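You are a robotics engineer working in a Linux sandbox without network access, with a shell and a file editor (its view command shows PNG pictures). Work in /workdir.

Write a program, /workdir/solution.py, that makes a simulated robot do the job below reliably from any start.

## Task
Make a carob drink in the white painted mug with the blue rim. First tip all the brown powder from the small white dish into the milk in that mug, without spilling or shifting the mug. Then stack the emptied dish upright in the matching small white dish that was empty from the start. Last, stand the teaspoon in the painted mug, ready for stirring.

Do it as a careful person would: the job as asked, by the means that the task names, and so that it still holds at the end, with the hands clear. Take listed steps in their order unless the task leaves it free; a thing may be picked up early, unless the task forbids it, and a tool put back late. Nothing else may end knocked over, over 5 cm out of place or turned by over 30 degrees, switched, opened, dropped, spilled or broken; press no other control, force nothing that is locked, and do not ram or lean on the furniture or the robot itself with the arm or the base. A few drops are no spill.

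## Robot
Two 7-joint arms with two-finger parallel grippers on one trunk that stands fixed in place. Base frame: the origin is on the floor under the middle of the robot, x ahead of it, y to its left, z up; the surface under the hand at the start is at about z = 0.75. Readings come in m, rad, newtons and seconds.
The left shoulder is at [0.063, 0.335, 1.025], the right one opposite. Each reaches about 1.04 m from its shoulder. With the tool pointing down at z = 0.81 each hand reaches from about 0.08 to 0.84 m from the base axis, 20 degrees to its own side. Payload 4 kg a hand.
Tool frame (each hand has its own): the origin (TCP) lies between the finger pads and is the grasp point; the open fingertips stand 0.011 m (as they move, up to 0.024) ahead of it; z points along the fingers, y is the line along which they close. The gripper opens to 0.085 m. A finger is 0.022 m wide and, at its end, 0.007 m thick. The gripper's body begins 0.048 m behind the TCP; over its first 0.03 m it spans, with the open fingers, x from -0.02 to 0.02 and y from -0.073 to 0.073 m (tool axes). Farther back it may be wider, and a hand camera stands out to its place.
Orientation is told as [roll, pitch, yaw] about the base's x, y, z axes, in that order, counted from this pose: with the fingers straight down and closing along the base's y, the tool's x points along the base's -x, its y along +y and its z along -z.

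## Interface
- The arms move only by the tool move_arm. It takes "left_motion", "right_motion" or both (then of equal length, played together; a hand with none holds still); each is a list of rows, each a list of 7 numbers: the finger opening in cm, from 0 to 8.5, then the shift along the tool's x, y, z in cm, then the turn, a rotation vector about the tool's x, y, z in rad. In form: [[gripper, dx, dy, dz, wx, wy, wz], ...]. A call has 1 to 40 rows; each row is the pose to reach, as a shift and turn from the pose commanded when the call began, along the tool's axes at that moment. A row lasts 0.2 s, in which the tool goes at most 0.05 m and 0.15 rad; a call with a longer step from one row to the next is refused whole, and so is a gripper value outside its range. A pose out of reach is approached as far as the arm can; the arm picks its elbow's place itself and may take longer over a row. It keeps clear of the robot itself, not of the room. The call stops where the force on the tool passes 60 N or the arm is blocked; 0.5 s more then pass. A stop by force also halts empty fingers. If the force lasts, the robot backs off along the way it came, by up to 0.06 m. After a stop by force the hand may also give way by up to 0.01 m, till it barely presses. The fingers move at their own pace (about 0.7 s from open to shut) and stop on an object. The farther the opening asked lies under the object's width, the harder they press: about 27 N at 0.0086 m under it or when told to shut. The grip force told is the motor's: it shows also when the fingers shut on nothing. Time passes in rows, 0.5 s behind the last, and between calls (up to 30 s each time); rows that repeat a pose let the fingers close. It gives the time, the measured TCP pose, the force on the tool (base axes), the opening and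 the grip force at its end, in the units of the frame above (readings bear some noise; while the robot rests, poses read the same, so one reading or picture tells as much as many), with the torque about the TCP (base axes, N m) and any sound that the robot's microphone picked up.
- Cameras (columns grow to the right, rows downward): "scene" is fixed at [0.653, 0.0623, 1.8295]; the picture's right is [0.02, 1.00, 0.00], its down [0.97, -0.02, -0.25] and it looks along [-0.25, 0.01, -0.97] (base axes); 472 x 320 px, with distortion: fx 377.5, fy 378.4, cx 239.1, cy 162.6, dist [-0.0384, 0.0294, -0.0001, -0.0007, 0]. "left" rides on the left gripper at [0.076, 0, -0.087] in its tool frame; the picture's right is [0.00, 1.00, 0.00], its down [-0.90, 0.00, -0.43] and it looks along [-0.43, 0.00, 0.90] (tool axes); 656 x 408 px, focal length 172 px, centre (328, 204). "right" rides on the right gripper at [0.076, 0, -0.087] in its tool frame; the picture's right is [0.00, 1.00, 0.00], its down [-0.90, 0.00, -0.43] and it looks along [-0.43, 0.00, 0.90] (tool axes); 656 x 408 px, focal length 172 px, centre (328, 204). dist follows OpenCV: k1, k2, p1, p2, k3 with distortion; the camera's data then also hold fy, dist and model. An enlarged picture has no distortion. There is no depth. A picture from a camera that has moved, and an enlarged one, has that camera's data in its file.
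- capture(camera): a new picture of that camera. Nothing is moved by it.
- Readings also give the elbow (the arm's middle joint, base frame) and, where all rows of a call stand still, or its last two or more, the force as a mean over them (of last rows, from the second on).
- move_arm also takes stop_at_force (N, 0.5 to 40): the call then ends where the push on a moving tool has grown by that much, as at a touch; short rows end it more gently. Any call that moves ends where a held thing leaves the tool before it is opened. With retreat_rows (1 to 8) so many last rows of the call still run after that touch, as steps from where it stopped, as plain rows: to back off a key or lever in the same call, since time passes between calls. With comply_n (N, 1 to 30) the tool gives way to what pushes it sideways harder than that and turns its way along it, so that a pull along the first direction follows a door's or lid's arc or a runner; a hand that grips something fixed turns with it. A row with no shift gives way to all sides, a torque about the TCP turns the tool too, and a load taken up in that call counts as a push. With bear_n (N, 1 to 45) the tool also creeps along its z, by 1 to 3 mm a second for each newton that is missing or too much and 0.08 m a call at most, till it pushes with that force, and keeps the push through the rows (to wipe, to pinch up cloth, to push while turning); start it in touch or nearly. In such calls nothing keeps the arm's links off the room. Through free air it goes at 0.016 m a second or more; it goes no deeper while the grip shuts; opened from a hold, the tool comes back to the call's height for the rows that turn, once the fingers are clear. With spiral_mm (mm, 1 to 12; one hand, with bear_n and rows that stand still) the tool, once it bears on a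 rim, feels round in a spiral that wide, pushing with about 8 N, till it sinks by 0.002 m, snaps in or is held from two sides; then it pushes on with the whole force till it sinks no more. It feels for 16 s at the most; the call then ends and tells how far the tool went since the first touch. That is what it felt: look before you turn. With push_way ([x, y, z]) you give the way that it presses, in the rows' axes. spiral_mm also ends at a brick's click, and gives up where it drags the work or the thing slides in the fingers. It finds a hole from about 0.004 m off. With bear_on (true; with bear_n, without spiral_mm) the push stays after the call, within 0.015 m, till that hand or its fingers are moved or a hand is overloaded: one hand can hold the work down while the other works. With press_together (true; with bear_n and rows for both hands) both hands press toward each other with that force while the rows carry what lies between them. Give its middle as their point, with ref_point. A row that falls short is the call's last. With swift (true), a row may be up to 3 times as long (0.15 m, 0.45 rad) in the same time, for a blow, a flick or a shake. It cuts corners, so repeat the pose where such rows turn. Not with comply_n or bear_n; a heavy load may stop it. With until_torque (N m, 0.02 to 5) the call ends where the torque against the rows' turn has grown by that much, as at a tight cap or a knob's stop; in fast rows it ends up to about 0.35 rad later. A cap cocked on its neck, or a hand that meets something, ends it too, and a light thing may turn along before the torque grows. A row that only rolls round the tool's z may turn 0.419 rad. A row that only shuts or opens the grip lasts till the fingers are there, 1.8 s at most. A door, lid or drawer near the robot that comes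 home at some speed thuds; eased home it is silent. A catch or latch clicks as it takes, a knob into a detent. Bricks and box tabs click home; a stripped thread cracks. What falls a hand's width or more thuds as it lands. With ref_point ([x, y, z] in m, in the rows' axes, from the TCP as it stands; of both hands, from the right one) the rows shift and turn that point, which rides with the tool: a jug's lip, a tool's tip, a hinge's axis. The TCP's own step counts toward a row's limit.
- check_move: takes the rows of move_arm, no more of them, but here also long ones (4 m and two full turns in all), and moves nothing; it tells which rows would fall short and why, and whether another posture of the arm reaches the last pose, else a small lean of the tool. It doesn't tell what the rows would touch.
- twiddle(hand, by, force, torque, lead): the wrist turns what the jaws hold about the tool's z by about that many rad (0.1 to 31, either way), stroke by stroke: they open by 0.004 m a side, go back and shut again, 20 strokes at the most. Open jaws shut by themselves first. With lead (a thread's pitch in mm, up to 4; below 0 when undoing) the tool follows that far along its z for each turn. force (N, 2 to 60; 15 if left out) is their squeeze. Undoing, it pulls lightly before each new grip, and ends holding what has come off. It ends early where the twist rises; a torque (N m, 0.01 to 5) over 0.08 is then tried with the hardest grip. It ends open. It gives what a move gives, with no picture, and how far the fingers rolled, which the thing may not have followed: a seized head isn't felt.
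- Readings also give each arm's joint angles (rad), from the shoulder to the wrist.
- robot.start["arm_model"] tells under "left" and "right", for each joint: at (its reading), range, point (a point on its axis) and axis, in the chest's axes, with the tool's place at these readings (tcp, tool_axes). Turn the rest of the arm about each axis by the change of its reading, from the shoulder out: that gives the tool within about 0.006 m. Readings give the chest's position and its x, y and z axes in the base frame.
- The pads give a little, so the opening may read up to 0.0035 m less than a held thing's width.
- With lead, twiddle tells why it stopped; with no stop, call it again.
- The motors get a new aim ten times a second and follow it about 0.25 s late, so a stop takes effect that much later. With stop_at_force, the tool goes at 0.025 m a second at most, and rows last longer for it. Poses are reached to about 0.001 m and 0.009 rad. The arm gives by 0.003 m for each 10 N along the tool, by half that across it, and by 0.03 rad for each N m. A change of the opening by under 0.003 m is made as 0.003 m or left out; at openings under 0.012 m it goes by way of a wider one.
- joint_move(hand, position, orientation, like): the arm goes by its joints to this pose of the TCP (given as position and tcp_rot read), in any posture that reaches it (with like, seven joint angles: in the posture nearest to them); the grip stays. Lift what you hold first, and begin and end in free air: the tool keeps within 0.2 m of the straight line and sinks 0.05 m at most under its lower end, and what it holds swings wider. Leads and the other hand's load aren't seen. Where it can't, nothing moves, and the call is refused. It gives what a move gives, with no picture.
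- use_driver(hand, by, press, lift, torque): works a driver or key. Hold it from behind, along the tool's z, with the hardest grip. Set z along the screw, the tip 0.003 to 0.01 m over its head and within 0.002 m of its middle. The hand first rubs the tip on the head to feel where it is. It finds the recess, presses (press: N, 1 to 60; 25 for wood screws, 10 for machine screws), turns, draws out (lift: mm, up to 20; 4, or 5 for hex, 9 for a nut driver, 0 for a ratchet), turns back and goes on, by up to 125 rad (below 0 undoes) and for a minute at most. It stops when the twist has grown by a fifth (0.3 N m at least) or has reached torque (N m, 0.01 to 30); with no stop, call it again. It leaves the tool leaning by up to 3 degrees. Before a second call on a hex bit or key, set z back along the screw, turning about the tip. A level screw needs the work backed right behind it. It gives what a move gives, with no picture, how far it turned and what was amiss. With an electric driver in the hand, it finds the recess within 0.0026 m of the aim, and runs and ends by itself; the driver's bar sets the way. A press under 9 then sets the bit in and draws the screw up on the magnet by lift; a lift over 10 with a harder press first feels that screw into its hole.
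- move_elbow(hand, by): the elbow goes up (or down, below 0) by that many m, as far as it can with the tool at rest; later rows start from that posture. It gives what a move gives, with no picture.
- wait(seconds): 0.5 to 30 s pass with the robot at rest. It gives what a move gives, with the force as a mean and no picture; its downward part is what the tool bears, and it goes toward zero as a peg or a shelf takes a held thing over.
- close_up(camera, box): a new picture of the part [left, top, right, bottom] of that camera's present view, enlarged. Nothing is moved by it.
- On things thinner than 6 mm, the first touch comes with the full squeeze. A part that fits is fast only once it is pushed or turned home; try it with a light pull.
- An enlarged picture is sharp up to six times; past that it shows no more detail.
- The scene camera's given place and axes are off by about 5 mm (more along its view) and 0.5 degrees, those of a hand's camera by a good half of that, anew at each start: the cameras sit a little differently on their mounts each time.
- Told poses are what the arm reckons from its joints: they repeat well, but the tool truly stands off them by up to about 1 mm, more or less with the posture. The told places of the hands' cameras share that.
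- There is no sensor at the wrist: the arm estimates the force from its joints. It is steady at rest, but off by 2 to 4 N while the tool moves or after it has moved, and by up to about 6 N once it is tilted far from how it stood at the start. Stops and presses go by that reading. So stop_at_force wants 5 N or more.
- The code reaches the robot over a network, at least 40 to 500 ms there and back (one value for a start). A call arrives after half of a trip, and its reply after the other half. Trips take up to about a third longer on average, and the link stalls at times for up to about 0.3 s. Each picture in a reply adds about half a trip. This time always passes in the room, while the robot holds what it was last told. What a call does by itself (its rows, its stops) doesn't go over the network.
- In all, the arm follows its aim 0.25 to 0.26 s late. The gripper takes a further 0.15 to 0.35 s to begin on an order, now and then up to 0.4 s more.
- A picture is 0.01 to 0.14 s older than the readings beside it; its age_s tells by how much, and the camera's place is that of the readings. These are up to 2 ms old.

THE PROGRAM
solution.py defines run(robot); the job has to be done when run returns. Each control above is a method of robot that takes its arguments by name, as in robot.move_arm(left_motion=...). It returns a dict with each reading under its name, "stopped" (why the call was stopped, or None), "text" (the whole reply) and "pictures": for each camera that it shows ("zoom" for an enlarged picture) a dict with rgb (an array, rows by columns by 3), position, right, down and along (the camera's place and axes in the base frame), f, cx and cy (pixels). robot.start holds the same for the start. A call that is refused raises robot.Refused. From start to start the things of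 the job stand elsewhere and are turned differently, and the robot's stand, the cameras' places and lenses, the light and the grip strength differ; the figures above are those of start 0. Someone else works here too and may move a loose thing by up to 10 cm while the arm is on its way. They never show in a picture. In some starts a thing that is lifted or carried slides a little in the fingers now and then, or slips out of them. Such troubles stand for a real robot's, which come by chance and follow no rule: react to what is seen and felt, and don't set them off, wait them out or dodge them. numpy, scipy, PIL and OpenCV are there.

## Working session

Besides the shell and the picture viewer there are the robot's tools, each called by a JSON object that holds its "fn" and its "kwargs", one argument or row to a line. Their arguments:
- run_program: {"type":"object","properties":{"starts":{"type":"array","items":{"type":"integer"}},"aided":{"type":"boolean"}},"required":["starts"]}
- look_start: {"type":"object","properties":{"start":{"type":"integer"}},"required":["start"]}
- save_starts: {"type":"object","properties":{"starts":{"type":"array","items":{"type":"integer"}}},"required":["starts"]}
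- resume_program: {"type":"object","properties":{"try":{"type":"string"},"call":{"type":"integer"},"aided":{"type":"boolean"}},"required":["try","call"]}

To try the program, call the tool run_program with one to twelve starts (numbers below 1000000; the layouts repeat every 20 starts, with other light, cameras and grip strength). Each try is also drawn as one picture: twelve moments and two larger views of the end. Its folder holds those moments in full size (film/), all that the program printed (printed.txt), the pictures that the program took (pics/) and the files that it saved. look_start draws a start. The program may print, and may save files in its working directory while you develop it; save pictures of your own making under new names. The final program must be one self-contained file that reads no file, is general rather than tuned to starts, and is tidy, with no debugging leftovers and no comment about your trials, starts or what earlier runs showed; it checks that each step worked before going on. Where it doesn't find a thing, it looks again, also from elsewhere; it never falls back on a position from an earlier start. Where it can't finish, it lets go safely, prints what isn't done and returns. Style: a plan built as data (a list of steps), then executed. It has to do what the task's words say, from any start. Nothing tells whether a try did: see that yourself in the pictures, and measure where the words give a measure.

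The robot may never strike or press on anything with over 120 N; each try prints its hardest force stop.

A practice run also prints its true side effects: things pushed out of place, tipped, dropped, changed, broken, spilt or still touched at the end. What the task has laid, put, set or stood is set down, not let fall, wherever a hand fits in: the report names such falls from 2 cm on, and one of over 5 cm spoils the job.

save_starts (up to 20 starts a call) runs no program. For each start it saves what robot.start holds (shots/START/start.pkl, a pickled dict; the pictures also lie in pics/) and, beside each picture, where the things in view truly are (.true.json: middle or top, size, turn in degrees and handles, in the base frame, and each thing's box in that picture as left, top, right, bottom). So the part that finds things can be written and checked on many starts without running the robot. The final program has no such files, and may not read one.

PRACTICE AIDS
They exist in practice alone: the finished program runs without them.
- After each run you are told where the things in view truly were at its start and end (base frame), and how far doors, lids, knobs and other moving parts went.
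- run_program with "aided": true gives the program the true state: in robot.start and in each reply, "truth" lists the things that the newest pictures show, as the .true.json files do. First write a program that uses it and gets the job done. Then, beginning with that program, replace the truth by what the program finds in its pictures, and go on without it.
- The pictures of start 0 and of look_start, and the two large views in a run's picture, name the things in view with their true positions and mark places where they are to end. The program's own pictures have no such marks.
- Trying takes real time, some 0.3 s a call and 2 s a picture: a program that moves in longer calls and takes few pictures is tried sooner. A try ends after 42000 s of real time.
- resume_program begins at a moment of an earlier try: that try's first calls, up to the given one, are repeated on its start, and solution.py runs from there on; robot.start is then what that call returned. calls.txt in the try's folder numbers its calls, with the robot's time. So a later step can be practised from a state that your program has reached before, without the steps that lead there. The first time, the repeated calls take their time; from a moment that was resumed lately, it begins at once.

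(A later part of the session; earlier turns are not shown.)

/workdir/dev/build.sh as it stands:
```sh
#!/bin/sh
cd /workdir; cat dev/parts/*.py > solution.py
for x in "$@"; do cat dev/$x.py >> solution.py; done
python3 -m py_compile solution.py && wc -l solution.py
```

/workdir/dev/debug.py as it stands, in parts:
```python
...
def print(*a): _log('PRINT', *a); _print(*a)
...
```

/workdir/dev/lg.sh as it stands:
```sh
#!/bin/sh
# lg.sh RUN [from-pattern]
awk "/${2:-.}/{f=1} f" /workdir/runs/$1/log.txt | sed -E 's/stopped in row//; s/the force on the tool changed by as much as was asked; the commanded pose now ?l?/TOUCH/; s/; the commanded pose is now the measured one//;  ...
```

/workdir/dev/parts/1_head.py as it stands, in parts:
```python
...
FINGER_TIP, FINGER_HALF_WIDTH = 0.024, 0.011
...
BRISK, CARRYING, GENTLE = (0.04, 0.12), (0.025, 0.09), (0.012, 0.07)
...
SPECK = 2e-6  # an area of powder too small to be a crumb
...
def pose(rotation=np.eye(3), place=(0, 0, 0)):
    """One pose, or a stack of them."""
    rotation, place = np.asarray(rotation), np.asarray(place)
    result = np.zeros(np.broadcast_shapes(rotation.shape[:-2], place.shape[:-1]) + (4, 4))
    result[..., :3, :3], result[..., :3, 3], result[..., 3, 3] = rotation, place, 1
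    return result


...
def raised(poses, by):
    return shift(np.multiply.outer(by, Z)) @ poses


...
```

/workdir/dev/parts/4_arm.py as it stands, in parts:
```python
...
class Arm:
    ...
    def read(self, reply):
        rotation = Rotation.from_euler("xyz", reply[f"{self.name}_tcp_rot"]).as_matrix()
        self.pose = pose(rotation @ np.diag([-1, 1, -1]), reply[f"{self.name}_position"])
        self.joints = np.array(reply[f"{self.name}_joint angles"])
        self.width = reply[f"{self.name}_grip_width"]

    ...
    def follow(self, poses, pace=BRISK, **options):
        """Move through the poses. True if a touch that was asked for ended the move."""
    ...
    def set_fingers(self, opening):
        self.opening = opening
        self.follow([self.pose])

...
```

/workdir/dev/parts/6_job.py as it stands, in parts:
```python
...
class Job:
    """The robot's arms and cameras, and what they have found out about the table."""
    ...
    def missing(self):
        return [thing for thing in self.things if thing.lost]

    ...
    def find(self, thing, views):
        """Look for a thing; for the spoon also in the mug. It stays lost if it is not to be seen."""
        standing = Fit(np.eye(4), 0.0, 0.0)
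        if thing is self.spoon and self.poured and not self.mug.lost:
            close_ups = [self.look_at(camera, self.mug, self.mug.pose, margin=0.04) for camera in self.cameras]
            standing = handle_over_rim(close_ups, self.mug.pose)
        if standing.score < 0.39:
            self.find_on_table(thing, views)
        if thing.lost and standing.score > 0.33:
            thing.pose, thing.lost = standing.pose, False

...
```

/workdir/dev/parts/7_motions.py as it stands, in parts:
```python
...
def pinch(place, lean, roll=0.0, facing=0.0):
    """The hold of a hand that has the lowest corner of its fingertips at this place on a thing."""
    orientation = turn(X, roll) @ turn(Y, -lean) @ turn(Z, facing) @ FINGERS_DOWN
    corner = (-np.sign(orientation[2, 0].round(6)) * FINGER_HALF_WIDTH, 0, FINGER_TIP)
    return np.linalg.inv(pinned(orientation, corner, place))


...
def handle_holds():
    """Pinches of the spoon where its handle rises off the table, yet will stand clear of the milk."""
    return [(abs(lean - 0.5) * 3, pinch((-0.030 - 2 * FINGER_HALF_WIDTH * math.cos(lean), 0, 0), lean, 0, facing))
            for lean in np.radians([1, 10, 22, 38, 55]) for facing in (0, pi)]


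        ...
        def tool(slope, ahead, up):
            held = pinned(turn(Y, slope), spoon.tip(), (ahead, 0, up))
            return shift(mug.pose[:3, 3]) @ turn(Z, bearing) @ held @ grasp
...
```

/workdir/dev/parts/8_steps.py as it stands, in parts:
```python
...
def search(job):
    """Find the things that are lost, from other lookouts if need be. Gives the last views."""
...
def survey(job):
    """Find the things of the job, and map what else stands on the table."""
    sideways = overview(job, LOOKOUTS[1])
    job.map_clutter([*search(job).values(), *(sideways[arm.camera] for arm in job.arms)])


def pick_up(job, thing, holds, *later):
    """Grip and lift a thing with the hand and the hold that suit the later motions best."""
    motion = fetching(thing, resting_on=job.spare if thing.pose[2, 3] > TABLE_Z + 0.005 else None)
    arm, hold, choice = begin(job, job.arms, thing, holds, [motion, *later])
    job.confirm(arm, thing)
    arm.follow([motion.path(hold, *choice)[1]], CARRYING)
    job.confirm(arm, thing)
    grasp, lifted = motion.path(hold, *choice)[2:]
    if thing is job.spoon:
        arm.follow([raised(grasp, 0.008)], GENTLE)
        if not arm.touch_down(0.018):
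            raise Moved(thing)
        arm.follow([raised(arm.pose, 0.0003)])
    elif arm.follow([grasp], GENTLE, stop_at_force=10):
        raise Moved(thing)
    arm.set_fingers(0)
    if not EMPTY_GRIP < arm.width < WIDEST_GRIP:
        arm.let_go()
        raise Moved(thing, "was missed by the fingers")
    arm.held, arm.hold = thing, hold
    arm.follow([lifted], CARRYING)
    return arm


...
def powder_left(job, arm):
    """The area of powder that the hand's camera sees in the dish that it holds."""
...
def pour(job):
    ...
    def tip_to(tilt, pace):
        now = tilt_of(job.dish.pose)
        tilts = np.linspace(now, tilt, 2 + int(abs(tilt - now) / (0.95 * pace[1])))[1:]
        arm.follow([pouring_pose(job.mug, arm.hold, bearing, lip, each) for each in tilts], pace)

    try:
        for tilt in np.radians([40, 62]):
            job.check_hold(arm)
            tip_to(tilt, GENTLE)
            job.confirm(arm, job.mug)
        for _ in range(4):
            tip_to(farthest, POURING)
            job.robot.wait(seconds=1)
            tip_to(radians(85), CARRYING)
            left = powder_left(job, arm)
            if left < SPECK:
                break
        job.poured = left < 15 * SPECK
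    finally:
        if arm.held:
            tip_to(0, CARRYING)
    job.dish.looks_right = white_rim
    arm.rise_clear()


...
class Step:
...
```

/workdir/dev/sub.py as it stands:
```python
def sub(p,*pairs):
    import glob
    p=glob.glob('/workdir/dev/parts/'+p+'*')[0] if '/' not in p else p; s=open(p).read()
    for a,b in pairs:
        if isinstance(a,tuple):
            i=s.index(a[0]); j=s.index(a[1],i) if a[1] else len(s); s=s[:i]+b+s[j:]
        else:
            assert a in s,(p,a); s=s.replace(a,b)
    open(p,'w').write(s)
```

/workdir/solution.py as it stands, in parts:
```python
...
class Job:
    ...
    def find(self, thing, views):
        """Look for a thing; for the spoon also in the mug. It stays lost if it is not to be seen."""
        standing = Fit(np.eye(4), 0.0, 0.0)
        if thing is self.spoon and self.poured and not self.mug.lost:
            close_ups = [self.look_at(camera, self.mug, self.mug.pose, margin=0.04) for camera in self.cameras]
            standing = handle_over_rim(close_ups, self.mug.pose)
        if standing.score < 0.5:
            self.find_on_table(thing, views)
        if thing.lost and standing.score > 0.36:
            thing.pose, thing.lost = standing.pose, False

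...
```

```bash
cd /workdir && python3 - <<'EOF'
exec(open('dev/sub.py').read())
sub('6_',("standing.score < 0.5:","standing.score < 0.39:"),("standing.score > 0.36:","standing.score > 0.33:"))
sub('8_',("""            left = powder_left(job, arm)
            if left < SPECK:
                break
            tip_to(farthest - radians(25), CARRYING)
""","""            tip_to(radians(85), CARRYING)
            left = powder_left(job, arm)
            if left < SPECK:
                break
"""))
EOF
dev/lg.sh 023_start100 | grep -v CHECK | sed -n '/ROUTE teaspoon/,$p' | cut -c1-190 | head -40; sed -n 76,125p runs/023_start100/calls.txt | cut -c1-150 | grep -v "close_up\|capture\|check_move"
```

```text
 169.6 #76 ROUTE teaspoon right hold3 cost 8.1 [0 2] [315 -7 2] 2s q [ 0.07 0.55 -0.49 1.78 0.47 1.02 0.76]
 169.6 #77 see teaspoon by right: ok 0.84/1.00 d=2.9 [0] at [ 0.459 -0.193 0.75 ] tilt 0.0
 172.5 #79 see teaspoon by right: NO 0.08/1.00 d=7.5 [1] at [ 0.463 -0.199 0.75 ] tilt 0.0
 172.5 PRINT pick up the teaspoon: the teaspoon is no longer where it was
 179.5 #82 ROUTE None right hold0 cost 0.5 [0] 0s q [-0.94 -0.11 0.09 2.13 -0.88 1.25 1.9 ]
 179.5 #88 handle 0.07
 179.5 #89 see teaspoon by right: ok 0.78/1.00 d=1.0 [3] at [ 0.541 -0.225 0.75 ] tilt 0.0
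 196.7 #91 ROUTE teaspoon right hold3 cost 7.7 [0 2] [300 -7 2] 2s q [ 0.09 0.64 -0.3 1.54 0.39 1.08 0.99]
 196.7 #92 see teaspoon by right: ok 0.81/1.00 d=3.9 [3] at [ 0.539 -0.222 0.75 ] tilt 0.0
 199.6 #94 see teaspoon by right: ok 0.77/0.99 d=1.5 [3] at [ 0.539 -0.224 0.75 ] tilt 0.0
 205.1 #96 EXTRA 13 (right): TOUCH [0.539, -0.1785, 0.7756] F [3.0, -0.4, -0.4] w 0.0226
 208.1 #98 EXTRA 1 (right): the held thing left the tool [0.5389, -0.1781, 0.7777] F [1.9, 1.6, 2.4] w 0.0
 210.4 PRINT pick up the teaspoon: the teaspoon was missed by the fingers
 215.6 #102 ROUTE None right hold0 cost 0.5 [0] 0s q [-0.93 -0.12 0.11 2.13 -0.89 1.26 1.9 ]
 215.6 #108 handle 0.10
 215.6 #109 see teaspoon by right: ok 0.82/1.00 d=2.8 [2] at [ 0.556 -0.224 0.75 ] tilt 0.0
 233.2 #111 ROUTE teaspoon right hold5 cost 7.7 [0 2] [180 7 2] 2s q [ 0.28 0.77 -0.3 1.36 0.56 1.31 0.79]
 233.2 #112 see teaspoon by right: ok 0.85/1.00 d=3.1 [2] at [ 0.554 -0.222 0.75 ] tilt 0.0
 236.7 #114 see teaspoon by right: ok 0.81/0.91 d=0.9 [2] at [ 0.554 -0.221 0.75 ] tilt 0.0
 242.6 #116 EXTRA 15 (right): TOUCH [0.5556, -0.1717, 0.7763] F [-0.4, -1.2, -0.8] w 0.0218
 246.2 #119 EXTRA 2 (right): the held thing left the tool [0.5526, -0.1735, 0.8105] F [0.9, 0.0, -2.2] w 0.0
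 246.2 PRINT pick up the teaspoon: the teaspoon slipped out of the fingers
 252.6 #122 ROUTE None right hold0 cost 0.6 [0] 0s q [-0.85 -0.12 0.17 2.13 -0.88 1.25 1.89]
 252.6 #128 handle 0.15
 252.6 #129 see teaspoon by right: ok 0.79/1.00 d=0.6 [0] at [ 0.567 -0.224 0.75 ] tilt 0.0
 269.3 #131 ROUTE teaspoon right hold3 cost 7.7 [0 2] [300 -7 2] 2s q [ 0.16 0.68 -0.19 1.46 0.33 1.08 1.15]
 269.3 #132 see teaspoon by right: ok 0.79/1.00 d=3.1 [3] at [ 0.565 -0.222 0.75 ] tilt 0.0
 272.1 #134 see teaspoon by right: ok 0.78/0.93 d=0.9 [3] at [ 0.564 -0.221 0.75 ] tilt 0.0
 277.9 #136 EXTRA 14 (right): TOUCH [0.5628, -0.1765, 0.7755] F [1.8, -0.7, 1.4] w 0.0218
 280.8 #138 EXTRA 1 (right): the held thing left the tool [0.5633, -0.1758, 0.7778] F [2.6, 0.7, 0.2] w 0.0
 282.1 PRINT pick up the teaspoon: the teaspoon was missed by the fingers
 287.6 #142 ROUTE None right hold0 cost 0.5 [0] 0s q [-0.8 -0.12 0.21 2.14 -0.88 1.25 1.89]
 287.6 #148 handle 0.09
 287.6 #149 see teaspoon by right: ok 0.77/1.00 d=1.1 [0] at [ 0.579 -0.222 0.75 ] tilt 0.0
 305.0 #151 ROUTE teaspoon right hold5 cost 7.7 [0 2] [165 7 2] 1s q [ 0.32 0.82 -0.2 1.24 0.48 1.34 0.85]
 305.0 #152 see teaspoon by right: ok 0.86/1.00 d=3.9 [0] at [ 0.576 -0.219 0.75 ] tilt 0.0
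 307.8 #154 see teaspoon by right: ok 0.76/0.92 d=0.3 [0] at [ 0.576 -0.219 0.75 ] tilt 0.0
 314.1 #156 EXTRA 16 (right): TOUCH [0.5785, -0.1701, 0.7764] F [0.7, 0.5, 0.6] w 0.0218
 323.4 #161 ROUTE teaspoon right hold0 cost 5.9 [165 7 2] 0s q [ 0.37 0.82 -0.01 1.47 -0.24 1.17 -0.52]
 324.9 #163 see mug by right: ok 0.96/1.00 d=1.9 at [0.499 0.018 0.75 ] tilt 0.0
76 169.6 s move_arm
78 172.5 s move_arm
80 175.4 s move_arm
82 179.5 s move_arm
91 196.7 s move_arm
93 199.6 s move_arm
95 201.9 s move_arm
96 205.1 s move_arm
97 206.1 s move_arm
98 208.1 s move_arm
99 210.4 s move_arm
100 212.3 s move_arm
102 215.6 s move_arm
111 233.2 s move_arm
113 236.7 s move_arm
115 239.0 s move_arm
116 242.6 s move_arm
117 243.5 s move_arm
118 245.0 s move_arm
119 246.2 s move_arm
120 248.5 s move_arm
122 252.6 s move_arm
```

```bash
cd /workdir && cat > dev/t_grips.py <<'EOF'
import glob,re,sys
for f in sorted(g for p in sys.argv[1:] for g in glob.glob(f'/workdir/runs/{p}_*/log.txt')):
    out=[]; o=h=None; cur=None
    for l in open(f):
        m=re.search(r'see teaspoon by \w+: ok .*? \[(\d)\]',l)
        if m: o=m[1]
        m=re.search(r'ROUTE teaspoon \w+ hold(\d+) cost \S+ \[.*?\] \[',l)
        if m: h=m[1]
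        m=re.search(r'#(\d+) EXTRA.*TOUCH \[.*?, .*?, (0\.7[5-9]\d*)\]',l)
        if m and h: cur=[f'o{o}h{h} z{float(m[2])*1000-750:.1f}',int(m[1]),'ok']; out.append(cur)
        m=re.search(r'#(\d+) EXTRA (\d+).*left the tool \[.*?, .*?, (.*?)\]',l)
        if m and cur: cur[2]=f'X+{int(m[1])-cur[1]}@{float(m[3])*1000-750:.0f}'
    print(f.split('/')[-2][9:],' | '.join(c[0]+' '+c[2] for c in out))
EOF
python3 dev/t_grips.py 019 021 022 023
```

```text
50 
52 
55 
57 
58 
59 
35 
62 
70 
72 
75 
77 
78 
79 
83 
84 
87 
90 
91 
95 
98 
99 
100 
101 
102 
103 
104 
105 
106 
107 
108 
109 
```

```bash
cd /workdir && grep "ROUTE teaspoon\|TOUCH\|left the" runs/023_start100/log.txt | head -5 | cut -c1-260
```

```text
 169.6 #76 ROUTE teaspoon right hold3 cost 8.1 [0 2] [315  -7   2] 2s q [ 0.07  0.55 -0.49  1.78  0.47  1.02  0.76]
 196.7 #91 ROUTE teaspoon right hold3 cost 7.7 [0 2] [300  -7   2] 2s q [ 0.09  0.64 -0.3   1.54  0.39  1.08  0.99]
 208.1 #98 EXTRA stopped in row 1 (right hand): the held thing left the tool; the commanded pose is now the measured one [0.5389, -0.1781, 0.7777] F [1.9, 1.6, 2.4] w 0.0
 233.2 #111 ROUTE teaspoon right hold5 cost 7.7 [0 2] [180   7   2] 2s q [ 0.28  0.77 -0.3   1.36  0.56  1.31  0.79]
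 246.2 #119 EXTRA stopped in row 2 (right hand): the held thing left the tool; the commanded pose is now the measured one [0.5526, -0.1735, 0.8105] F [0.9, 0.0, -2.2] w 0.0
```

```bash
cd /workdir && grep "#96 " runs/023_start100/log.txt | cut -c1-260; sed -i 's/EXTRA\.\*TOUCH \\\[/EXTRA(?!.*left the).*? \\[/' dev/t_grips.py && python3 dev/t_grips.py 019 021 022 023
```

```text
 205.1 #96 EXTRA stopped in row 13 (right hand): the force on the tool changed by as much as was asked; the commanded pose now  [0.539, -0.1785, 0.7756] F [3.0, -0.4, -0.4] w 0.0226
50 
52 
55 
57 
58 
59 
35 oNoneh4 z26.6 ok
62 oNoneh4 z26.5 ok
70 oNoneh8 z26.0 ok | oNoneh8 z26.1 ok | oNoneh3 z25.3 ok
72 oNoneh1 z24.3 ok
75 oNoneh8 z22.7 ok
77 oNoneh1 z24.2 ok
78 
79 oNoneh3 z25.6 ok
83 oNoneh2 z25.5 ok
84 oNoneh4 z24.8 ok | oNoneh5 z24.8 ok | oNoneh5 z24.8 ok | oNoneh5 z25.0 ok
87 oNoneh3 z25.7 ok | oNoneh3 z25.6 ok
90 oNoneh13 z28.0 ok | oNoneh13 z28.7 ok | oNoneh3 z25.8 ok | oNoneh1 z24.4 ok
91 oNoneh5 z26.7 ok
95 oNoneh2 z25.4 ok
98 oNoneh1 z23.4 ok
99 oNoneh3 z25.6 ok
100 o3h3 z25.6 ok | o2h5 z26.3 ok | o3h3 z25.5 ok | o0h5 z26.4 ok
101 o0h4 z26.3 ok
102 o0h4 z25.9 ok
103 o0h2 z25.6 ok | o2h4 z26.1 ok | o0h4 z26.7 ok
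104 o0h5 z26.2 ok | o0h3 z25.6 ok | o0h1 z24.2 ok
105 o0h5 z26.2 ok | o0h5 z26.2 ok
106 o3h4 z26.4 ok | o0h6 z25.9 ok | o0h4 z26.4 ok
107 o0h5 z26.2 ok
108 o0h5 z26.9 ok
109 o0h5 z26.4 ok
```

```bash
cd /workdir && sed -i 's/EXTRA (\\d+)\.\*left/EXTRA stopped in row (\\d+).*left/' dev/t_grips.py && python3 dev/t_grips.py 021 022 023 | grep X; grep -h "PRINT" runs/02[123]_*/log.txt | cut -c8- | sort | uniq -c
```

```text
      1 PRINT Not done: stack the emptied dish in the other one; collect; pick up the teaspoon; stand the teaspoon in the mug
      1 PRINT Not done: stand the teaspoon in the mug
      1 PRINT pick up the dish of powder: the powder dish slipped out of the fingers
     10 PRINT pick up the teaspoon: the teaspoon is no longer where it was
      2 PRINT pick up the teaspoon: the teaspoon slipped out of the fingers
      3 PRINT pick up the teaspoon: the teaspoon was missed by the fingers
      1 PRINT stack the emptied dish in the other one: it has not worked
      2 PRINT stack the emptied dish in the other one: no clear way is within reach
      6 PRINT stack the emptied dish in the other one: the empty dish is no longer where it was
     15 PRINT stack the emptied dish in the other one: the empty dish is not to be seen
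      1 PRINT stack the emptied dish in the other one: the left hand stopped 0.021 m and 0.01 rad short
      1 PRINT stack the emptied dish in the other one: the left hand stopped 0.022 m and 0.35 rad short
      1 PRINT stack the emptied dish in the other one: the left hand stopped 0.043 m and 0.01 rad short
      1 PRINT stack the emptied dish in the other one: the left hand stopped 0.063 m and 0.01 rad short
      1 PRINT stand the teaspoon in the mug: it has not worked
      1 PRINT stand the teaspoon in the mug: no clear way is within reach
      4 PRINT stand the teaspoon in the mug: the teaspoon is no longer where it was
      9 PRINT stand the teaspoon in the mug: the teaspoon is not to be seen
     15 PRINT stand the teaspoon in the mug: the teaspoon slipped out of the fingers
```

```bash
cd /workdir && cat > dev/t_grips.py <<'EOF'
import glob,re,sys
for f in sorted(g for p in sys.argv[1:] for g in glob.glob(f'/workdir/runs/{p}_*/log.txt')):
    out=[]; o='?'; h=None; cur=None
    for l in open(f):
        m=re.search(r'see teaspoon by \w+: ok .*? \[(\d)\]',l)
        if m: o=m[1]
        m=re.search(r'ROUTE teaspoon \w+ hold(\d+) cost \S+ \[.*?\] \[',l)
        if m: h=m[1]
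        m=re.search(r'#(\d+) EXTRA.*force on the tool.* \[\S+, \S+, (0\.7[5-9]\d*)\] F',l)
        if m and h: cur=[f'o{o}h{h} z{float(m[2])*1000-750:.1f}',int(m[1]),'ok']; out.append(cur)
        m=re.search(r'#(\d+) EXTRA.*left the tool.* \[\S+, \S+, (\S+)\] F',l)
        if m and cur: cur[2]=f'X+{int(m[1])-cur[1]}@{float(m[2])*1000-750:.0f}'
    print(f.split('/')[-2][9:],' | '.join(c[0]+' '+c[2] for c in out))
EOF
python3 dev/t_grips.py 021 022 023 | grep X
```

```text
70 o?h8 z26.0 ok | o?h8 z26.1 ok | o?h3 z25.3 X+10@119
79 o?h3 z25.6 X+5@169
84 o?h4 z24.8 X+5@67 | o?h5 z24.8 X+3@58 | o?h5 z24.8 X+5@67 | o?h5 z25.0 ok
87 o?h3 z25.7 X+5@66 | o?h3 z25.6 ok
90 o?h13 z28.0 ok | o?h13 z28.7 ok | o?h3 z25.8 X+5@67 | o?h1 z24.4 ok
99 o?h3 z25.6 X+11@118
100 o3h3 z25.6 X+2@28 | o2h5 z26.3 X+3@60 | o3h3 z25.5 X+2@28 | o0h5 z26.4 ok
103 o0h2 z25.6 X+5@66 | o2h4 z26.1 X+3@61 | o0h4 z26.7 ok
104 o0h5 z26.2 X+2@28 | o0h3 z25.6 X+5@67 | o0h1 z24.2 ok
105 o0h5 z26.2 X+5@67 | o0h5 z26.2 ok
106 o3h4 z26.4 X+3@67 | o0h6 z25.9 X+9@178 | o0h4 z26.4 ok
107 o0h5 z26.2 X+11@120
```

```bash
cd /workdir
for r in 022_start84 022_start87 022_start90 023_start103 023_start104 023_start105; do echo $r; grep "EXTRA" $r/log.txt | sed 's/stopped in //; s/the commanded pose.*one//; s/the commanded pose now//; s/the force on the tool changed by as much as was asked/TOUCH/; s/the held thing left the tool/LEFT/' | grep "0\.7[5-9][0-9]*\] F\|LEFT" | cut -c1-130 | head -4; done; cat dev/exp_grip.py | head -40
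```

```text
022_start84
022_start87
022_start90
023_start103
023_start104
023_start105

def run(robot):
    job = Job(robot); park(job)
    def truth():
        r = robot.wait(seconds=0.5); return [t for t in r['truth'] if t['name'] == 'teaspoon'][0]
    def upd():
        t = truth(); job.spoon.pose = shift([*t['centre'][:2], .75]) @ turn(Z, radians(t['yaw'])); return t
    robot.capture(camera='scene'); upd(); job.spoon.lost = False
    t = [t for t in robot.start['truth'] if t['name'] == 'painted mug'][0]
    job.mug.pose = shift([*t['centre'][:2], .75]) @ turn(Z, radians(t['yaw'])) @ shift(-.0185 * X); job.mug.lost = False
    for lean, gx in [(20, -.030), (45, -.030), (60, -.030), (20, -.035), (45, -.035), (0, -.036), (60, -.035), (20, -.040), (45, -.040), (20, -.045)]:
        holds = [(0, np.linalg.inv(pinned(turn(Y, -radians(lean)) @ turn(Z, a) @ FINGERS_DOWN, (-math.cos(a) * FINGER_HALF_WIDTH, 0, FINGER_TIP), (gx, 0, 0)))) for a in (0, pi)]
        m = fetching(job.spoon); upd()
        try: arm, hold, ch = begin(job, job.arms[1:], job.spoon, holds, [m])
        except Setback: print(lean, gx, 'no way'); continue
        for _ in range(2):
            arm.follow([m.path(hold, *ch)[1]]); t = upd()
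        if t['tilt'] > 90: print('flipped'); break
        arm.follow([m.path(hold, *ch)[1], raised(m.path(hold, *ch)[2], .004)], GENTLE); arm.touch_down(.014); arm.rise(.0003); arm.set_fingers(0)
        P0 = arm.pose; out = [f"{lean} {gx} t{t['tilt']} w{arm.width*1000:.1f}:"]
        for M in [shift(.015 * Z), shift(.04 * Z), shift(.04 * Z + .04 * X), shift(.04 * Z - .04 * X), shift(.04 * Z)]:
            arm.follow([M @ P0], CARRYING); t = truth()
            p = arm.pose[:3, :3].T @ (t['centre'] - (arm.pose @ hold @ [0, 0, .007, 1])[:3]) * 1000
            out.append(f"{p[2]:.1f}")
            if arm.width < .001: break
        print(*out, f"t{t['tilt']} w{arm.width*1000:.1f}")
        arm.follow([raised(P0, .001)], GENTLE); arm.let_go(); arm.rise(.1, BRISK)grep: 022_start84/log.txt: No such file or directory
grep: 022_start87/log.txt: No such file or directory
grep: 022_start90/log.txt: No such file or directory
grep: 023_start103/log.txt: No such file or directory
grep: 023_start104/log.txt: No such file or directory
grep: 023_start105/log.txt: No such file or directory
```

```bash
cd /workdir/runs; for r in 022_start84 022_start87 023_start103 023_start104 023_start105; do echo $r; grep "EXTRA" $r/log.txt | sed 's/stopped in //; s/the commanded pose.*one//; s/the commanded pose now//; s/the force on the tool changed by as much as was asked/TOUCH/; s/the held thing left the tool/LEFT/' | grep "0\.7[5-9][0-9]*\] F\|LEFT" | cut -c1-120 | head -4; done; sed -n 70,78p 023_start103/calls.txt
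```

```text
022_start84
 212.0 #109 EXTRA row 20 (left hand): TOUCH;  l [0.617, -0.2607, 0.7748] F [1.6, 1.2, 2.8] w 0.0219
 217.9 #114 EXTRA row 9 (left hand): LEFT;  [0.6034, -0.1668, 0.8173] F [-0.1, -1.4, 0.8] w 0.0
 320.7 #167 EXTRA row 19 (left hand): TOUCH;  l [0.5911, -0.1968, 0.7748] F [1.5, 1.1, 1.5] w 0.0219
 324.0 #170 EXTRA row 2 (left hand): LEFT;  [0.5897, -0.1947, 0.8077] F [0.3, 0.9, 0.2] w 0.0
022_start87
 141.7 #68 EXTRA row 16 (right hand): TOUCH;   [0.4907, -0.3159, 0.7757] F [2.2, 0.7, -0.9] w 0.0221
 147.1 #73 EXTRA row 9 (right hand): LEFT;  [0.5542, -0.1183, 0.8159] F [0.4, 0.5, -2.7] w 0.0
 176.3 #90 EXTRA row 16 (right hand): TOUCH;   [0.5855, -0.1913, 0.7756] F [0.7, -0.7, 0.3] w 0.0221
023_start103
 165.8 #68 EXTRA row 14 (right hand): TOUCH;   [0.6243, -0.2901, 0.7756] F [1.5, 2.3, 0.2] w 0.022
 172.2 #73 EXTRA row 12 (right hand): LEFT;  [0.605, -0.2495, 0.8156] F [0.6, -1.2, -1.5] w 0.0
 275.3 #146 EXTRA row 14 (right hand): TOUCH;   [0.608, -0.2679, 0.7761] F [-0.7, 1.8, 1.3] w 0.022
 278.8 #149 EXTRA row 2 (right hand): LEFT;  [0.6051, -0.269, 0.8111] F [-0.5, 0.3, -2.6] w 0.0
023_start104
 164.7 #68 EXTRA row 16 (left hand): TOUCH;  l [0.5386, -0.2421, 0.7762] F [-1.4, 1.3, 0.8] w 0.022
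 167.0 #70 EXTRA row 1 (left hand): LEFT;  [0.5389, -0.2427, 0.7784] F [-2.3, 0.8, 3.7] w 0.0
 203.8 #88 EXTRA row 14 (right hand): TOUCH;   [0.5457, -0.2415, 0.7756] F [-0.2, 0.3, 2.2] w 0.022
 210.4 #93 EXTRA row 11 (right hand): LEFT;  [0.4483, -0.0414, 0.8172] F [-0.7, 1.2, -0.1] w 0.0
023_start105
 175.3 #76 EXTRA row 15 (left hand): TOUCH;  l [0.5112, -0.1961, 0.7762] F [-0.6, -1.0, 3.4] w 0.022
 180.9 #81 EXTRA row 8 (left hand): LEFT;  [0.5196, -0.1099, 0.8168] F [-0.5, 0.2, 0.8] w 0.0
 214.4 #98 EXTRA row 15 (left hand): TOUCH;  l [0.5059, -0.1358, 0.7762] F [-1.1, -0.2, 2.4] w 0.022
70 168.1 s move_arm
71 169.2 s move_arm
72 169.4 s check_move
73 172.2 s move_arm
74 173.7 s move_arm
75 173.8 s check_move
76 176.4 s move_arm
77 176.6 s close_up
78 176.8 s close_up
```

```bash
cd /workdir && cat > dev/exp_deep.py <<'EOF'

DEEP = 0.0003
def run(robot):
    job = Job(robot); arm = min(job.arms, key=lambda a: a.pose[2, 3])
    def truth():
        r = robot.capture(camera='scene'); t = [t for t in r['truth'] if t['name'] == 'teaspoon']
        if not t: t = [t for t in robot.capture(camera=arm.name)['truth'] if t['name'] == 'teaspoon']
        t = t[0]; print(f"t{r['time_s']:.1f} z{arm.pose[2,3]*1000-750:.1f} w{arm.width*1000:.1f} F{r[arm.name+'_force'][2]} g{r[arm.name+'_gripper_force']}", ((t['centre'] - arm.pose[:3, 3]) * 1000).round(1), t['tilt'], t['yaw'])
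    truth(); arm.follow([raised(arm.pose, DEEP)]); truth(); arm.set_fingers(0); truth()
    arm.follow([raised(arm.pose, 0.04)], CARRYING); truth()
    for _ in range(6):
        arm.follow([arm.pose]); truth()
        if arm.width < .001: break
EOF
dev/build.sh exp_deep
```

```text
1413 solution.py
```

{"fn": "resume_program", "kwargs": {
  "try": "023_start105",
  "call": 76,
  "aided": true
}}

```text
start 105: the program crashed; ended at 176 s after 4 calls; force stops 0; side effects: none; picture: runs/024_start105/film.png
truly, at the start (base frame, m): small dish middle [0.401, 0.132, 0.763], turned 128.0 degrees; painted mug middle [0.429, -0.006, 0.801], turned 31.0 degrees; small dish middle [0.851, 0.169, 0.763], turned 36.0 degrees; teaspoon middle [0.558, -0.191, 0.757], turned 8.0 degrees
truly, at the end (base frame, m): small dish middle [0.854, 0.162, 0.785], turned -92.0 degrees; painted mug middle [0.429, -0.006, 0.801], turned 31.0 degrees; small dish middle [0.854, 0.161, 0.763], turned 37.0 degrees; teaspoon middle [0.558, -0.191, 0.757], turned 8.0 degrees; coaster middle [0.634, -0.335, 0.753], turned -78.0 degrees; napkin middle [0.661, -0.527, 0.752], its own corners [[0.589, -0.441, 0.751], [0.586, -0.453, 0.752], [0.594, -0.45, 0.753], [0.596, -0.45, 0.755]], 27% lying open; cereal bowl middle [0.955, -0.16, 0.784], turned -90.0 degrees
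truly, parts that move: kitchen scale tare button slides from 0 (shut) to 2 (open) mm: -0 at the start, -0 to -0 on the way, -0 at the end; syrup bottle flip lid turns from 0 (shut) to 150 (open) degrees: -0 at the start, -0 to -0 on the way, -0 at the end
Traceback (most recent call last):
  File "solution.py", line 1409, in run
    truth(); arm.follow([raised(arm.pose, DEEP)]); truth(); arm.set_fingers(0); truth()
    ~~~~~^^
  File "solution.py", line 1408, in truth
    t = t[0]; print(f"t{r['time_s']:.1f} z{arm.pose[2,3]*1000-750:.1f} w{arm.width*1000:.1f} F{r[arm.name+'_force'][2]} g{r[arm.name+'_gripper_force']}", ((t['centre'] - arm.pose[:3, 3]) * 1000).round(1), t['tilt'], t['yaw'])
                        ~^^^^^^^^^^
KeyError: 'time_s'
```

{"fn": "resume_program", "kwargs": {
  "try": "023_start104",
  "call": 68,
  "aided": true
}}

```text
start 104: the program crashed; ended at 166 s after 4 calls; force stops 0; side effects: none; picture: runs/025_start104/film.png
truly, at the start (base frame, m): small dish middle [0.637, 0.214, 0.763], turned 110.0 degrees; painted mug middle [0.525, 0.053, 0.801], turned -83.0 degrees; small dish middle [0.813, 0.105, 0.763], turned -113.0 degrees; teaspoon middle [0.59, -0.258, 0.757], turned -19.0 degrees
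truly, at the end (base frame, m): small dish middle [0.808, 0.109, 0.785], turned 100.0 degrees; painted mug middle [0.525, 0.053, 0.801], turned -83.0 degrees; small dish middle [0.807, 0.108, 0.763], turned -110.0 degrees; teaspoon middle [0.59, -0.258, 0.757], turned -19.0 degrees; coaster middle [0.749, -0.385, 0.753], turned -78.0 degrees
truly, parts that move: kitchen scale tare button slides from 0 (shut) to 2 (open) mm: -0 at the start, -0 to -0 on the way, -0 at the end
Traceback (most recent call last):
  File "solution.py", line 1409, in run
    truth(); arm.follow([raised(arm.pose, DEEP)]); truth(); arm.set_fingers(0); truth()
    ~~~~~^^
  File "solution.py", line 1408, in truth
    t = t[0]; print(f"t{r['time_s']:.1f} z{arm.pose[2,3]*1000-750:.1f} w{arm.width*1000:.1f} F{r[arm.name+'_force'][2]} g{r[arm.name+'_gripper_force']}", ((t['centre'] - arm.pose[:3, 3]) * 1000).round(1), t['tilt'], t['yaw'])
                        ~^^^^^^^^^^
KeyError: 'time_s'
```

```bash
cd /workdir && sed -i "s/        t = t\[0\]; print/        r = robot.wait(seconds=0.5); t = t[0]; print/" dev/exp_deep.py && dev/build.sh exp_deep
```

```text
1413 solution.py
```

{"fn": "resume_program", "kwargs": {
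  "try": "023_start105",
  "call": 76,
  "aided": true
}}

```text
start 105: the program ran to its end; ended at 199 s after 32 calls; force stops 0; side effects: teaspoon is still touched; picture: runs/026_start105/film.png
truly, at the start (base frame, m): small dish middle [0.401, 0.132, 0.763], turned 128.0 degrees; painted mug middle [0.429, -0.006, 0.801], turned 31.0 degrees; small dish middle [0.851, 0.169, 0.763], turned 36.0 degrees; teaspoon middle [0.558, -0.191, 0.757], turned 8.0 degrees
truly, at the end (base frame, m): small dish middle [0.854, 0.162, 0.785], turned -92.0 degrees; painted mug middle [0.429, -0.006, 0.801], turned 31.0 degrees; small dish middle [0.854, 0.161, 0.763], turned 37.0 degrees; teaspoon middle [0.558, -0.191, 0.797], turned 8.0 degrees; coaster middle [0.634, -0.335, 0.753], turned -78.0 degrees; napkin middle [0.661, -0.527, 0.752], its own corners [[0.589, -0.441, 0.751], [0.586, -0.453, 0.752], [0.594, -0.45, 0.753], [0.596, -0.45, 0.755]], 27% lying open; cereal bowl middle [0.955, -0.16, 0.784], turned -90.0 degrees
t177.5 z26.2 w22.0 F3.0 g0.0 [ 47.1   5.1 -19.2] 0 8.0
t179.7 z26.2 w22.0 F2.6 g0.0 [ 47.1   5.2 -19.2] 0 8.0
t182.4 z26.4 w8.7 F3.0 g35.8 [ 47.1   5.2 -19.4] 0 7.0
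t184.9 z65.7 w8.7 F0.5 g35.5 [ 47.1   5.3 -18.7] 0 7.0
t187.2 z66.8 w8.7 F0.8 g36.2 [ 47.1   5.4 -19.8] 0 7.0
t189.4 z66.8 w8.7 F0.4 g35.8 [ 47.2   5.4 -19.8] 0 7.0
t191.7 z66.8 w8.7 F0.6 g35.5 [ 47.1   5.4 -19.8] 0 7.0
t194.0 z66.8 w8.7 F0.9 g35.9 [ 47.2   5.4 -19.8] 0 7.0
t196.3 z66.8 w8.7 F0.4 g36.1 [ 47.1   5.4 -19.8] 0 7.0
t198.6 z66.8 w8.7 F0.4 g35.5 [ 47.2   5.4 -19.8] 0 8.0
```

{"fn": "resume_program", "kwargs": {
  "try": "023_start104",
  "call": 68,
  "aided": true
}}

```text
start 104: the program ran to its end; ended at 177 s after 17 calls; force stops 0; side effects: none; picture: runs/027_start104/film.png
truly, at the start (base frame, m): small dish middle [0.637, 0.214, 0.763], turned 110.0 degrees; painted mug middle [0.525, 0.053, 0.801], turned -83.0 degrees; small dish middle [0.813, 0.105, 0.763], turned -113.0 degrees; teaspoon middle [0.59, -0.258, 0.757], turned -19.0 degrees
truly, at the end (base frame, m): small dish middle [0.808, 0.109, 0.785], turned 100.0 degrees; painted mug middle [0.525, 0.053, 0.801], turned -83.0 degrees; small dish middle [0.807, 0.108, 0.763], turned -110.0 degrees; teaspoon middle [0.591, -0.257, 0.757], turned -18.0 degrees; coaster middle [0.749, -0.385, 0.753], turned -78.0 degrees
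t166.9 z26.1 w22.0 F0.2 g0.0 [ 51.5 -15.7 -19.1] 0 -19.0
t169.2 z26.1 w22.0 F0.2 g0.1 [ 51.3 -15.7 -19.1] 0 -19.0
t172.6 z28.7 w0.0 F1.6 g15.2 [ 52.5 -13.5 -21.7] 0 -18.0
t174.9 z63.7 w0.0 F0.5 g19.1 [ 52.7 -14.7 -56.7] 0 -18.0
t177.3 z63.8 w0.0 F0.4 g19.4 [ 52.6 -14.4 -56.8] 0 -18.0
```

```bash
cd /workdir; sed -i "s/^DEEP = .*/DEEP = -0.001/; s/range(6)/range(2)/" dev/exp_deep.py && dev/build.sh exp_deep
```

```text
1413 solution.py
```

{"fn": "resume_program", "kwargs": {
  "try": "023_start104",
  "call": 68,
  "aided": true
}}

```text
start 104: the program ran to its end; ended at 179 s after 20 calls; force stops 0; side effects: teaspoon is still touched; picture: runs/028_start104/film.png
truly, at the start (base frame, m): small dish middle [0.637, 0.214, 0.763], turned 110.0 degrees; painted mug middle [0.525, 0.053, 0.801], turned -83.0 degrees; small dish middle [0.813, 0.105, 0.763], turned -113.0 degrees; teaspoon middle [0.59, -0.258, 0.757], turned -19.0 degrees
truly, at the end (base frame, m): small dish middle [0.808, 0.109, 0.785], turned 100.0 degrees; painted mug middle [0.525, 0.053, 0.801], turned -83.0 degrees; small dish middle [0.807, 0.108, 0.763], turned -110.0 degrees; teaspoon middle [0.589, -0.258, 0.796], turned -19.0 degrees; coaster middle [0.749, -0.385, 0.753], turned -78.0 degrees
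t166.9 z26.1 w22.0 F0.3 g0.0 [ 51.5 -15.7 -19.1] 0 -19.0
t169.3 z26.1 w22.0 F2.8 g0.3 [ 51.2 -15.6 -19.1] 0 -19.0
t172.2 z26.3 w9.3 F2.6 g24.9 [ 51.3 -16.2 -19.3] 0 -19.0
t174.7 z65.2 w9.3 F1.8 g24.5 [ 50.7 -17.2 -19.2] 0 -19.0
t177.0 z64.9 w9.3 F1.8 g25.6 [ 50.7 -16.9 -18.9] 0 -19.0
t179.3 z64.9 w9.3 F1.8 g24.9 [ 50.7 -16.9 -18.9] 0 -19.0
```

{"fn": "resume_program", "kwargs": {
  "try": "023_start100",
  "call": 96,
  "aided": true
}}

```text
start 100: the program crashed; ended at 214 s after 12 calls; force stops 0; side effects: none; picture: runs/029_start100/film.png
truly, at the start (base frame, m): small dish middle [0.659, 0.037, 0.763], turned -174.0 degrees; painted mug middle [0.516, 0.014, 0.801], turned -12.0 degrees; small dish middle [0.61, 0.329, 0.763], turned -108.0 degrees; teaspoon middle [0.458, -0.193, 0.757], turned -92.0 degrees
truly, at the end (base frame, m): small dish middle [0.604, 0.329, 0.784], turned 146.0 degrees; painted mug middle [0.516, 0.014, 0.801], turned -12.0 degrees; small dish middle [0.604, 0.329, 0.763], turned -106.0 degrees; teaspoon middle [0.543, -0.222, 0.757], turned -92.0 degrees; coaster middle [0.607, -0.385, 0.753], turned -78.0 degrees; kitchen scale tare button middle [0.584, 0.44, 0.769], slid to -0.0 (shut 0.0, open 0.002)
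truly, parts that move: kitchen scale tare button slides from 0 (shut) to 2 (open) mm: -0 at the start, -0 to -0 on the way, -0 at the end
t207.7 z25.7 w22.6 F-0.5 g0.1 [ -0.7 -44.4 -18.7] 13 -91.0
t210.2 z25.6 w21.8 F1.9 g0.0 [ -0.8 -44.4 -18.6] 13 -91.0
t213.3 z25.8 w8.5 F4.9 g23.7 [ -0.2 -44.6 -18.8] 14 -93.0
Traceback (most recent call last):
  File "solution.py", line 1410, in run
    arm.follow([raised(arm.pose, 0.04)], CARRYING); truth()
    ~~~~~~~~~~^^^^^^^^^^^^^^^^^^^^^^^^^^^^^^^^^^^^
  File "solution.py", line 651, in follow
    raise Setback(f"the {self.name} hand stopped {distance:.3f} m and {angle:.2f} rad short")
<run_path>.Setback: the right hand stopped 0.038 m and 0.01 rad short
```

```bash
cd /workdir; python3 - <<'EOF'
s=open('dev/exp_deep.py').read()
s=s.replace("    arm.follow([raised(arm.pose, 0.04)], CARRYING); truth()\n","""    try: arm.follow([raised(arm.pose, 0.04)], CARRYING)
    except Setback as e: print(e)
    truth()
""")
open('dev/exp_deep.py','w').write(s)
EOF
dev/build.sh exp_deep
```

```text
1415 solution.py
```

{"fn": "resume_program", "kwargs": {
  "try": "023_start100",
  "call": 96,
  "aided": true
}}

```text
start 100: the program ran to its end; ended at 218 s after 17 calls; force stops 0; side effects: none; picture: runs/030_start100/film.png
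truly, at the start (base frame, m): small dish middle [0.659, 0.037, 0.763], turned -174.0 degrees; painted mug middle [0.516, 0.014, 0.801], turned -12.0 degrees; small dish middle [0.61, 0.329, 0.763], turned -108.0 degrees; teaspoon middle [0.458, -0.193, 0.757], turned -92.0 degrees
truly, at the end (base frame, m): small dish middle [0.604, 0.329, 0.784], turned 146.0 degrees; painted mug middle [0.516, 0.014, 0.801], turned -12.0 degrees; small dish middle [0.604, 0.329, 0.763], turned -106.0 degrees; teaspoon middle [0.543, -0.222, 0.757], turned -92.0 degrees; coaster middle [0.607, -0.385, 0.753], turned -78.0 degrees; kitchen scale tare button middle [0.584, 0.44, 0.769], slid to -0.0 (shut 0.0, open 0.002)
truly, parts that move: kitchen scale tare button slides from 0 (shut) to 2 (open) mm: -0 at the start, -0 to -0 on the way, -0 at the end
t207.7 z25.7 w22.6 F-0.5 g0.0 [ -0.7 -44.4 -18.7] 13 -91.0
t210.2 z25.6 w21.8 F1.9 g0.0 [ -0.8 -44.4 -18.6] 13 -91.0
t213.3 z25.8 w8.5 F4.8 g23.7 [ -0.2 -44.6 -18.8] 14 -93.0
the right hand stopped 0.037 m and 0.00 rad short
t215.4 z28.8 w0.0 F-1.0 g23.7 [  5.2 -43.6 -21.8] 18 -92.0
t217.9 z28.7 w0.0 F-0.9 g23.5 [  5.2 -43.5 -21.7] 18 -92.0
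```

```bash
cd /workdir && python3 - <<'EOF'
exec(open('dev/sub.py').read())
sub('7_',("""    return [(abs(lean - 0.5) * 3, pinch((-0.030 - 2 * FINGER_HALF_WIDTH * math.cos(lean), 0, 0), lean, 0, facing))
            for lean in np.radians([1, 10, 22, 38, 55]) for facing in (0, pi)]
""","""    options = ((1, -0.050, 4.0), (10, -0.042, 0.8), (22, -0.040, 0.3), (38, -0.037, 0.5), (55, -0.033, 1.4))
    return [(cost, pinch((along, 0, 0), radians(lean), 0, facing))
            for lean, along, cost in options for facing in (0, pi)]
"""))
sub('8_',("        arm.follow([raised(arm.pose, 0.0003)])\n","        arm.follow([raised(arm.pose, -0.0008)])  # fingertips that bear lightly do not ride over the handle\n"))
EOF
cat > dev/exp_take.py <<'EOF'

PLAN = [Step("setup", lambda job: _setup(job), lambda job: job.room.any() and not job.missing())] + PLAN[5:]
def _setup(job):
    job.poured = True
    job.things = [job.mug, job.spare, job.spoon]
    survey(job)
EOF
cat dev/t_all.py; python3 dev/t_all.py 021_start72 021_start77 022_start98 022_start95 021_start75 022_start99 2>&1 | cut -c1-200
```

```text
exec(open('/workdir/dev/t_data.py').read())
for n in sys.argv[1:]:
    job=state(n); H=dish_holds(); t=time.time()
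    R=best_routes(job,job.arms,job.dish,H,[fetching(job.dish),*motions_of_dish(job)]); line=f'{n[-3:]} {describe(R,H)} {time.time()-t:.0f}s'
    H=handle_holds(); job.dish.pose=raised(job.spare.pose,NESTED_HEIGHT)
    print(line,'|',describe(best_routes(job,job.arms,job.spoon,H,[fetching(job.spoon),standing(job.spoon,job.mug)]),H),flush=True)
t72 right hold5 cost 11.7 [90  2] [120  15 148   2] [75 35] 30s | right hold1 cost 10.9 [0 2] [285   7   2]
t77 right hold5 cost 13.3 [75  2] [120  55 148   2] [75 35] 20s | right hold1 cost 13.3 [0 2] [285  -7   2]
t98 right hold5 cost 10.8 [90  2] [135  55 148   2] [60  0] 25s | right hold1 cost 9.7 [0 2] [165   7   2]
t95 left hold2 cost 14.5 [300   2] [225  35 136   2] [30 35] 21s | right hold2 cost 8.6 [0 2] [135   7   2]
t75 left hold2 cost 14.4 [300   2] [225  35 136   2] [30 35] 21s | right hold2 cost 8.5 [0 2] [135   7   2]
t99 right hold2 cost 18.5 [120   2] [300  55 136   7] [ 0 35] 26s | right hold5 cost 5.8 [0 2] [270  -7   2]
```

```bash
cd /workdir && dev/build.sh debug
```

```text
1508 solution.py
```

{"fn": "run_program", "kwargs": {
  "starts": [100,104,105,106,95,103],
  "aided": true
}}

```text
start 100: the program ran to its end; ended at 230 s after 104 calls; force stops 0; side effects: none; picture: runs/031_start100/film.png
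truly, at the start (base frame, m): small dish middle [0.659, 0.037, 0.763], turned -174.0 degrees; painted mug middle [0.516, 0.014, 0.801], turned -12.0 degrees; small dish middle [0.61, 0.329, 0.763], turned -108.0 degrees; teaspoon middle [0.458, -0.193, 0.757], turned -92.0 degrees
truly, at the end (base frame, m): small dish middle [0.606, 0.328, 0.783], turned 162.0 degrees; painted mug middle [0.516, 0.014, 0.801], turned -12.0 degrees; small dish middle [0.606, 0.328, 0.763], turned -108.0 degrees; teaspoon middle [0.491, 0.008, 0.818], turned 81.0 degrees; kitchen scale tare button middle [0.584, 0.44, 0.769], slid to -0.0 (shut 0.0, open 0.002); coaster middle [0.607, -0.385, 0.753], turned -78.0 degrees
truly, parts that move: kitchen scale tare button slides from 0 (shut) to 2 (open) mm: -0 at the start, -0 to -0 on the way, -0 at the end
pick up the teaspoon: the teaspoon is no longer where it was

start 104: the program ran to its end; ended at 298 s after 135 calls; force stops 0; side effects: none; picture: runs/031_start104/film.png
truly, at the start (base frame, m): small dish middle [0.637, 0.214, 0.763], turned 110.0 degrees; painted mug middle [0.525, 0.053, 0.801], turned -83.0 degrees; small dish middle [0.813, 0.105, 0.763], turned -113.0 degrees; teaspoon middle [0.59, -0.258, 0.757], turned -19.0 degrees
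truly, at the end (base frame, m): small dish middle [0.808, 0.109, 0.785], turned 104.0 degrees; painted mug middle [0.525, 0.053, 0.801], turned -83.0 degrees; small dish middle [0.807, 0.108, 0.763], turned -114.0 degrees; teaspoon middle [0.507, 0.085, 0.822], turned -48.0 degrees
truly, parts that move: kitchen scale tare button slides from 0 (shut) to 2 (open) mm: -0 at the start, -0 to -0 on the way, -0 at the end
pick up the teaspoon: the teaspoon slipped out of the fingers
stand the teaspoon in the mug: the teaspoon slipped out of the fingers

start 105: the program ran to its end; ended at 229 s after 105 calls; force stops 0; side effects: none; picture: runs/031_start105/film.png
truly, at the start (base frame, m): small dish middle [0.401, 0.132, 0.763], turned 128.0 degrees; painted mug middle [0.429, -0.006, 0.801], turned 31.0 degrees; small dish middle [0.851, 0.169, 0.763], turned 36.0 degrees; teaspoon middle [0.558, -0.191, 0.757], turned 8.0 degrees
truly, at the end (base frame, m): small dish middle [0.855, 0.162, 0.785], turned -92.0 degrees; painted mug middle [0.429, -0.006, 0.801], turned 31.0 degrees; small dish middle [0.855, 0.162, 0.763], turned 37.0 degrees; teaspoon middle [0.408, -0.028, 0.819], turned 60.0 degrees; kitchen scale tare button middle [0.611, 0.49, 0.769], slid to -0.0 (shut 0.0, open 0.002); coaster middle [0.634, -0.335, 0.753], turned -78.0 degrees
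truly, parts that move: kitchen scale tare button slides from 0 (shut) to 2 (open) mm: -0 at the start, -0 to -0 on the way, -0 at the end; syrup bottle flip lid turns from 0 (shut) to 150 (open) degrees: -0 at the start, -0 to -0 on the way, -0 at the end
pick up the teaspoon: the teaspoon is no longer where it was

start 106: the program ran to its end; ended at 189 s after 90 calls; force stops 0; side effects: none; picture: runs/031_start106/film.png
truly, at the start (base frame, m): small dish middle [0.602, 0.283, 0.763], turned 81.0 degrees; painted mug middle [0.539, -0.063, 0.801], turned 79.0 degrees; small dish middle [0.725, 0.109, 0.763], turned -63.0 degrees; teaspoon middle [0.414, -0.146, 0.757], turned 92.0 degrees
truly, at the end (base frame, m): small dish middle [0.719, 0.106, 0.783], turned 73.0 degrees; painted mug middle [0.539, -0.063, 0.801], turned 79.0 degrees; small dish middle [0.719, 0.106, 0.763], turned -62.0 degrees; teaspoon middle [0.55, -0.094, 0.821], turned 136.0 degrees; kitchen scale tare button middle [0.672, 0.503, 0.769], slid to -0.0 (shut 0.0, open 0.002)
truly, parts that move: kitchen scale tare button slides from 0 (shut) to 2 (open) mm: -0 at the start, -0 to -0 on the way, -0 at the end

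start 95: the program ran to its end; ended at 200 s after 90 calls; force stops 0; side effects: none; picture: runs/031_start95/film.png
truly, at the start (base frame, m): small dish middle [0.676, 0.425, 0.763], turned 0.0 degrees; painted mug middle [0.486, -0.01, 0.801], turned 174.0 degrees; small dish middle [0.935, 0.261, 0.763], turned 57.0 degrees; teaspoon middle [0.685, -0.111, 0.757], turned 37.0 degrees
truly, at the end (base frame, m): small dish middle [0.939, 0.257, 0.785], turned 91.0 degrees; painted mug middle [0.486, -0.01, 0.801], turned 174.0 degrees; small dish middle [0.939, 0.255, 0.763], turned 56.0 degrees; teaspoon middle [0.517, -0.022, 0.82], turned 136.0 degrees
truly, parts that move: kitchen scale tare button slides from 0 (shut) to 2 (open) mm: -0 at the start, -0 to -0 on the way, -0 at the end; syrup bottle flip lid turns from 0 (shut) to 150 (open) degrees: -0 at the start, -0 to -0 on the way, -0 at the end

start 103: the program ran to its end; ended at 203 s after 90 calls; force stops 0; side effects: none; picture: runs/031_start103/film.png
truly, at the start (base frame, m): small dish middle [0.742, 0.132, 0.763], turned -61.0 degrees; painted mug middle [0.476, -0.185, 0.801], turned 22.0 degrees; small dish middle [0.514, 0.324, 0.763], turned -38.0 degrees; teaspoon middle [0.668, -0.275, 0.757], turned 16.0 degrees
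truly, at the end (base frame, m): small dish middle [0.508, 0.323, 0.783], turned -14.0 degrees; painted mug middle [0.476, -0.185, 0.801], turned 22.0 degrees; small dish middle [0.508, 0.323, 0.763], turned -36.0 degrees; teaspoon middle [0.465, -0.21, 0.821], turned 108.0 degrees; kitchen scale tare button middle [0.612, 0.44, 0.769], slid to -0.0 (shut 0.0, open 0.002); coaster middle [0.635, -0.385, 0.753], turned -78.0 degrees
truly, parts that move: kitchen scale tare button slides from 0 (shut) to 2 (open) mm: -0 at the start, -0 to -0 on the way, -0 at the end; syrup bottle flip lid turns from 0 (shut) to 150 (open) degrees: -0 at the start, -0 to -0 on the way, -0 at the end
```

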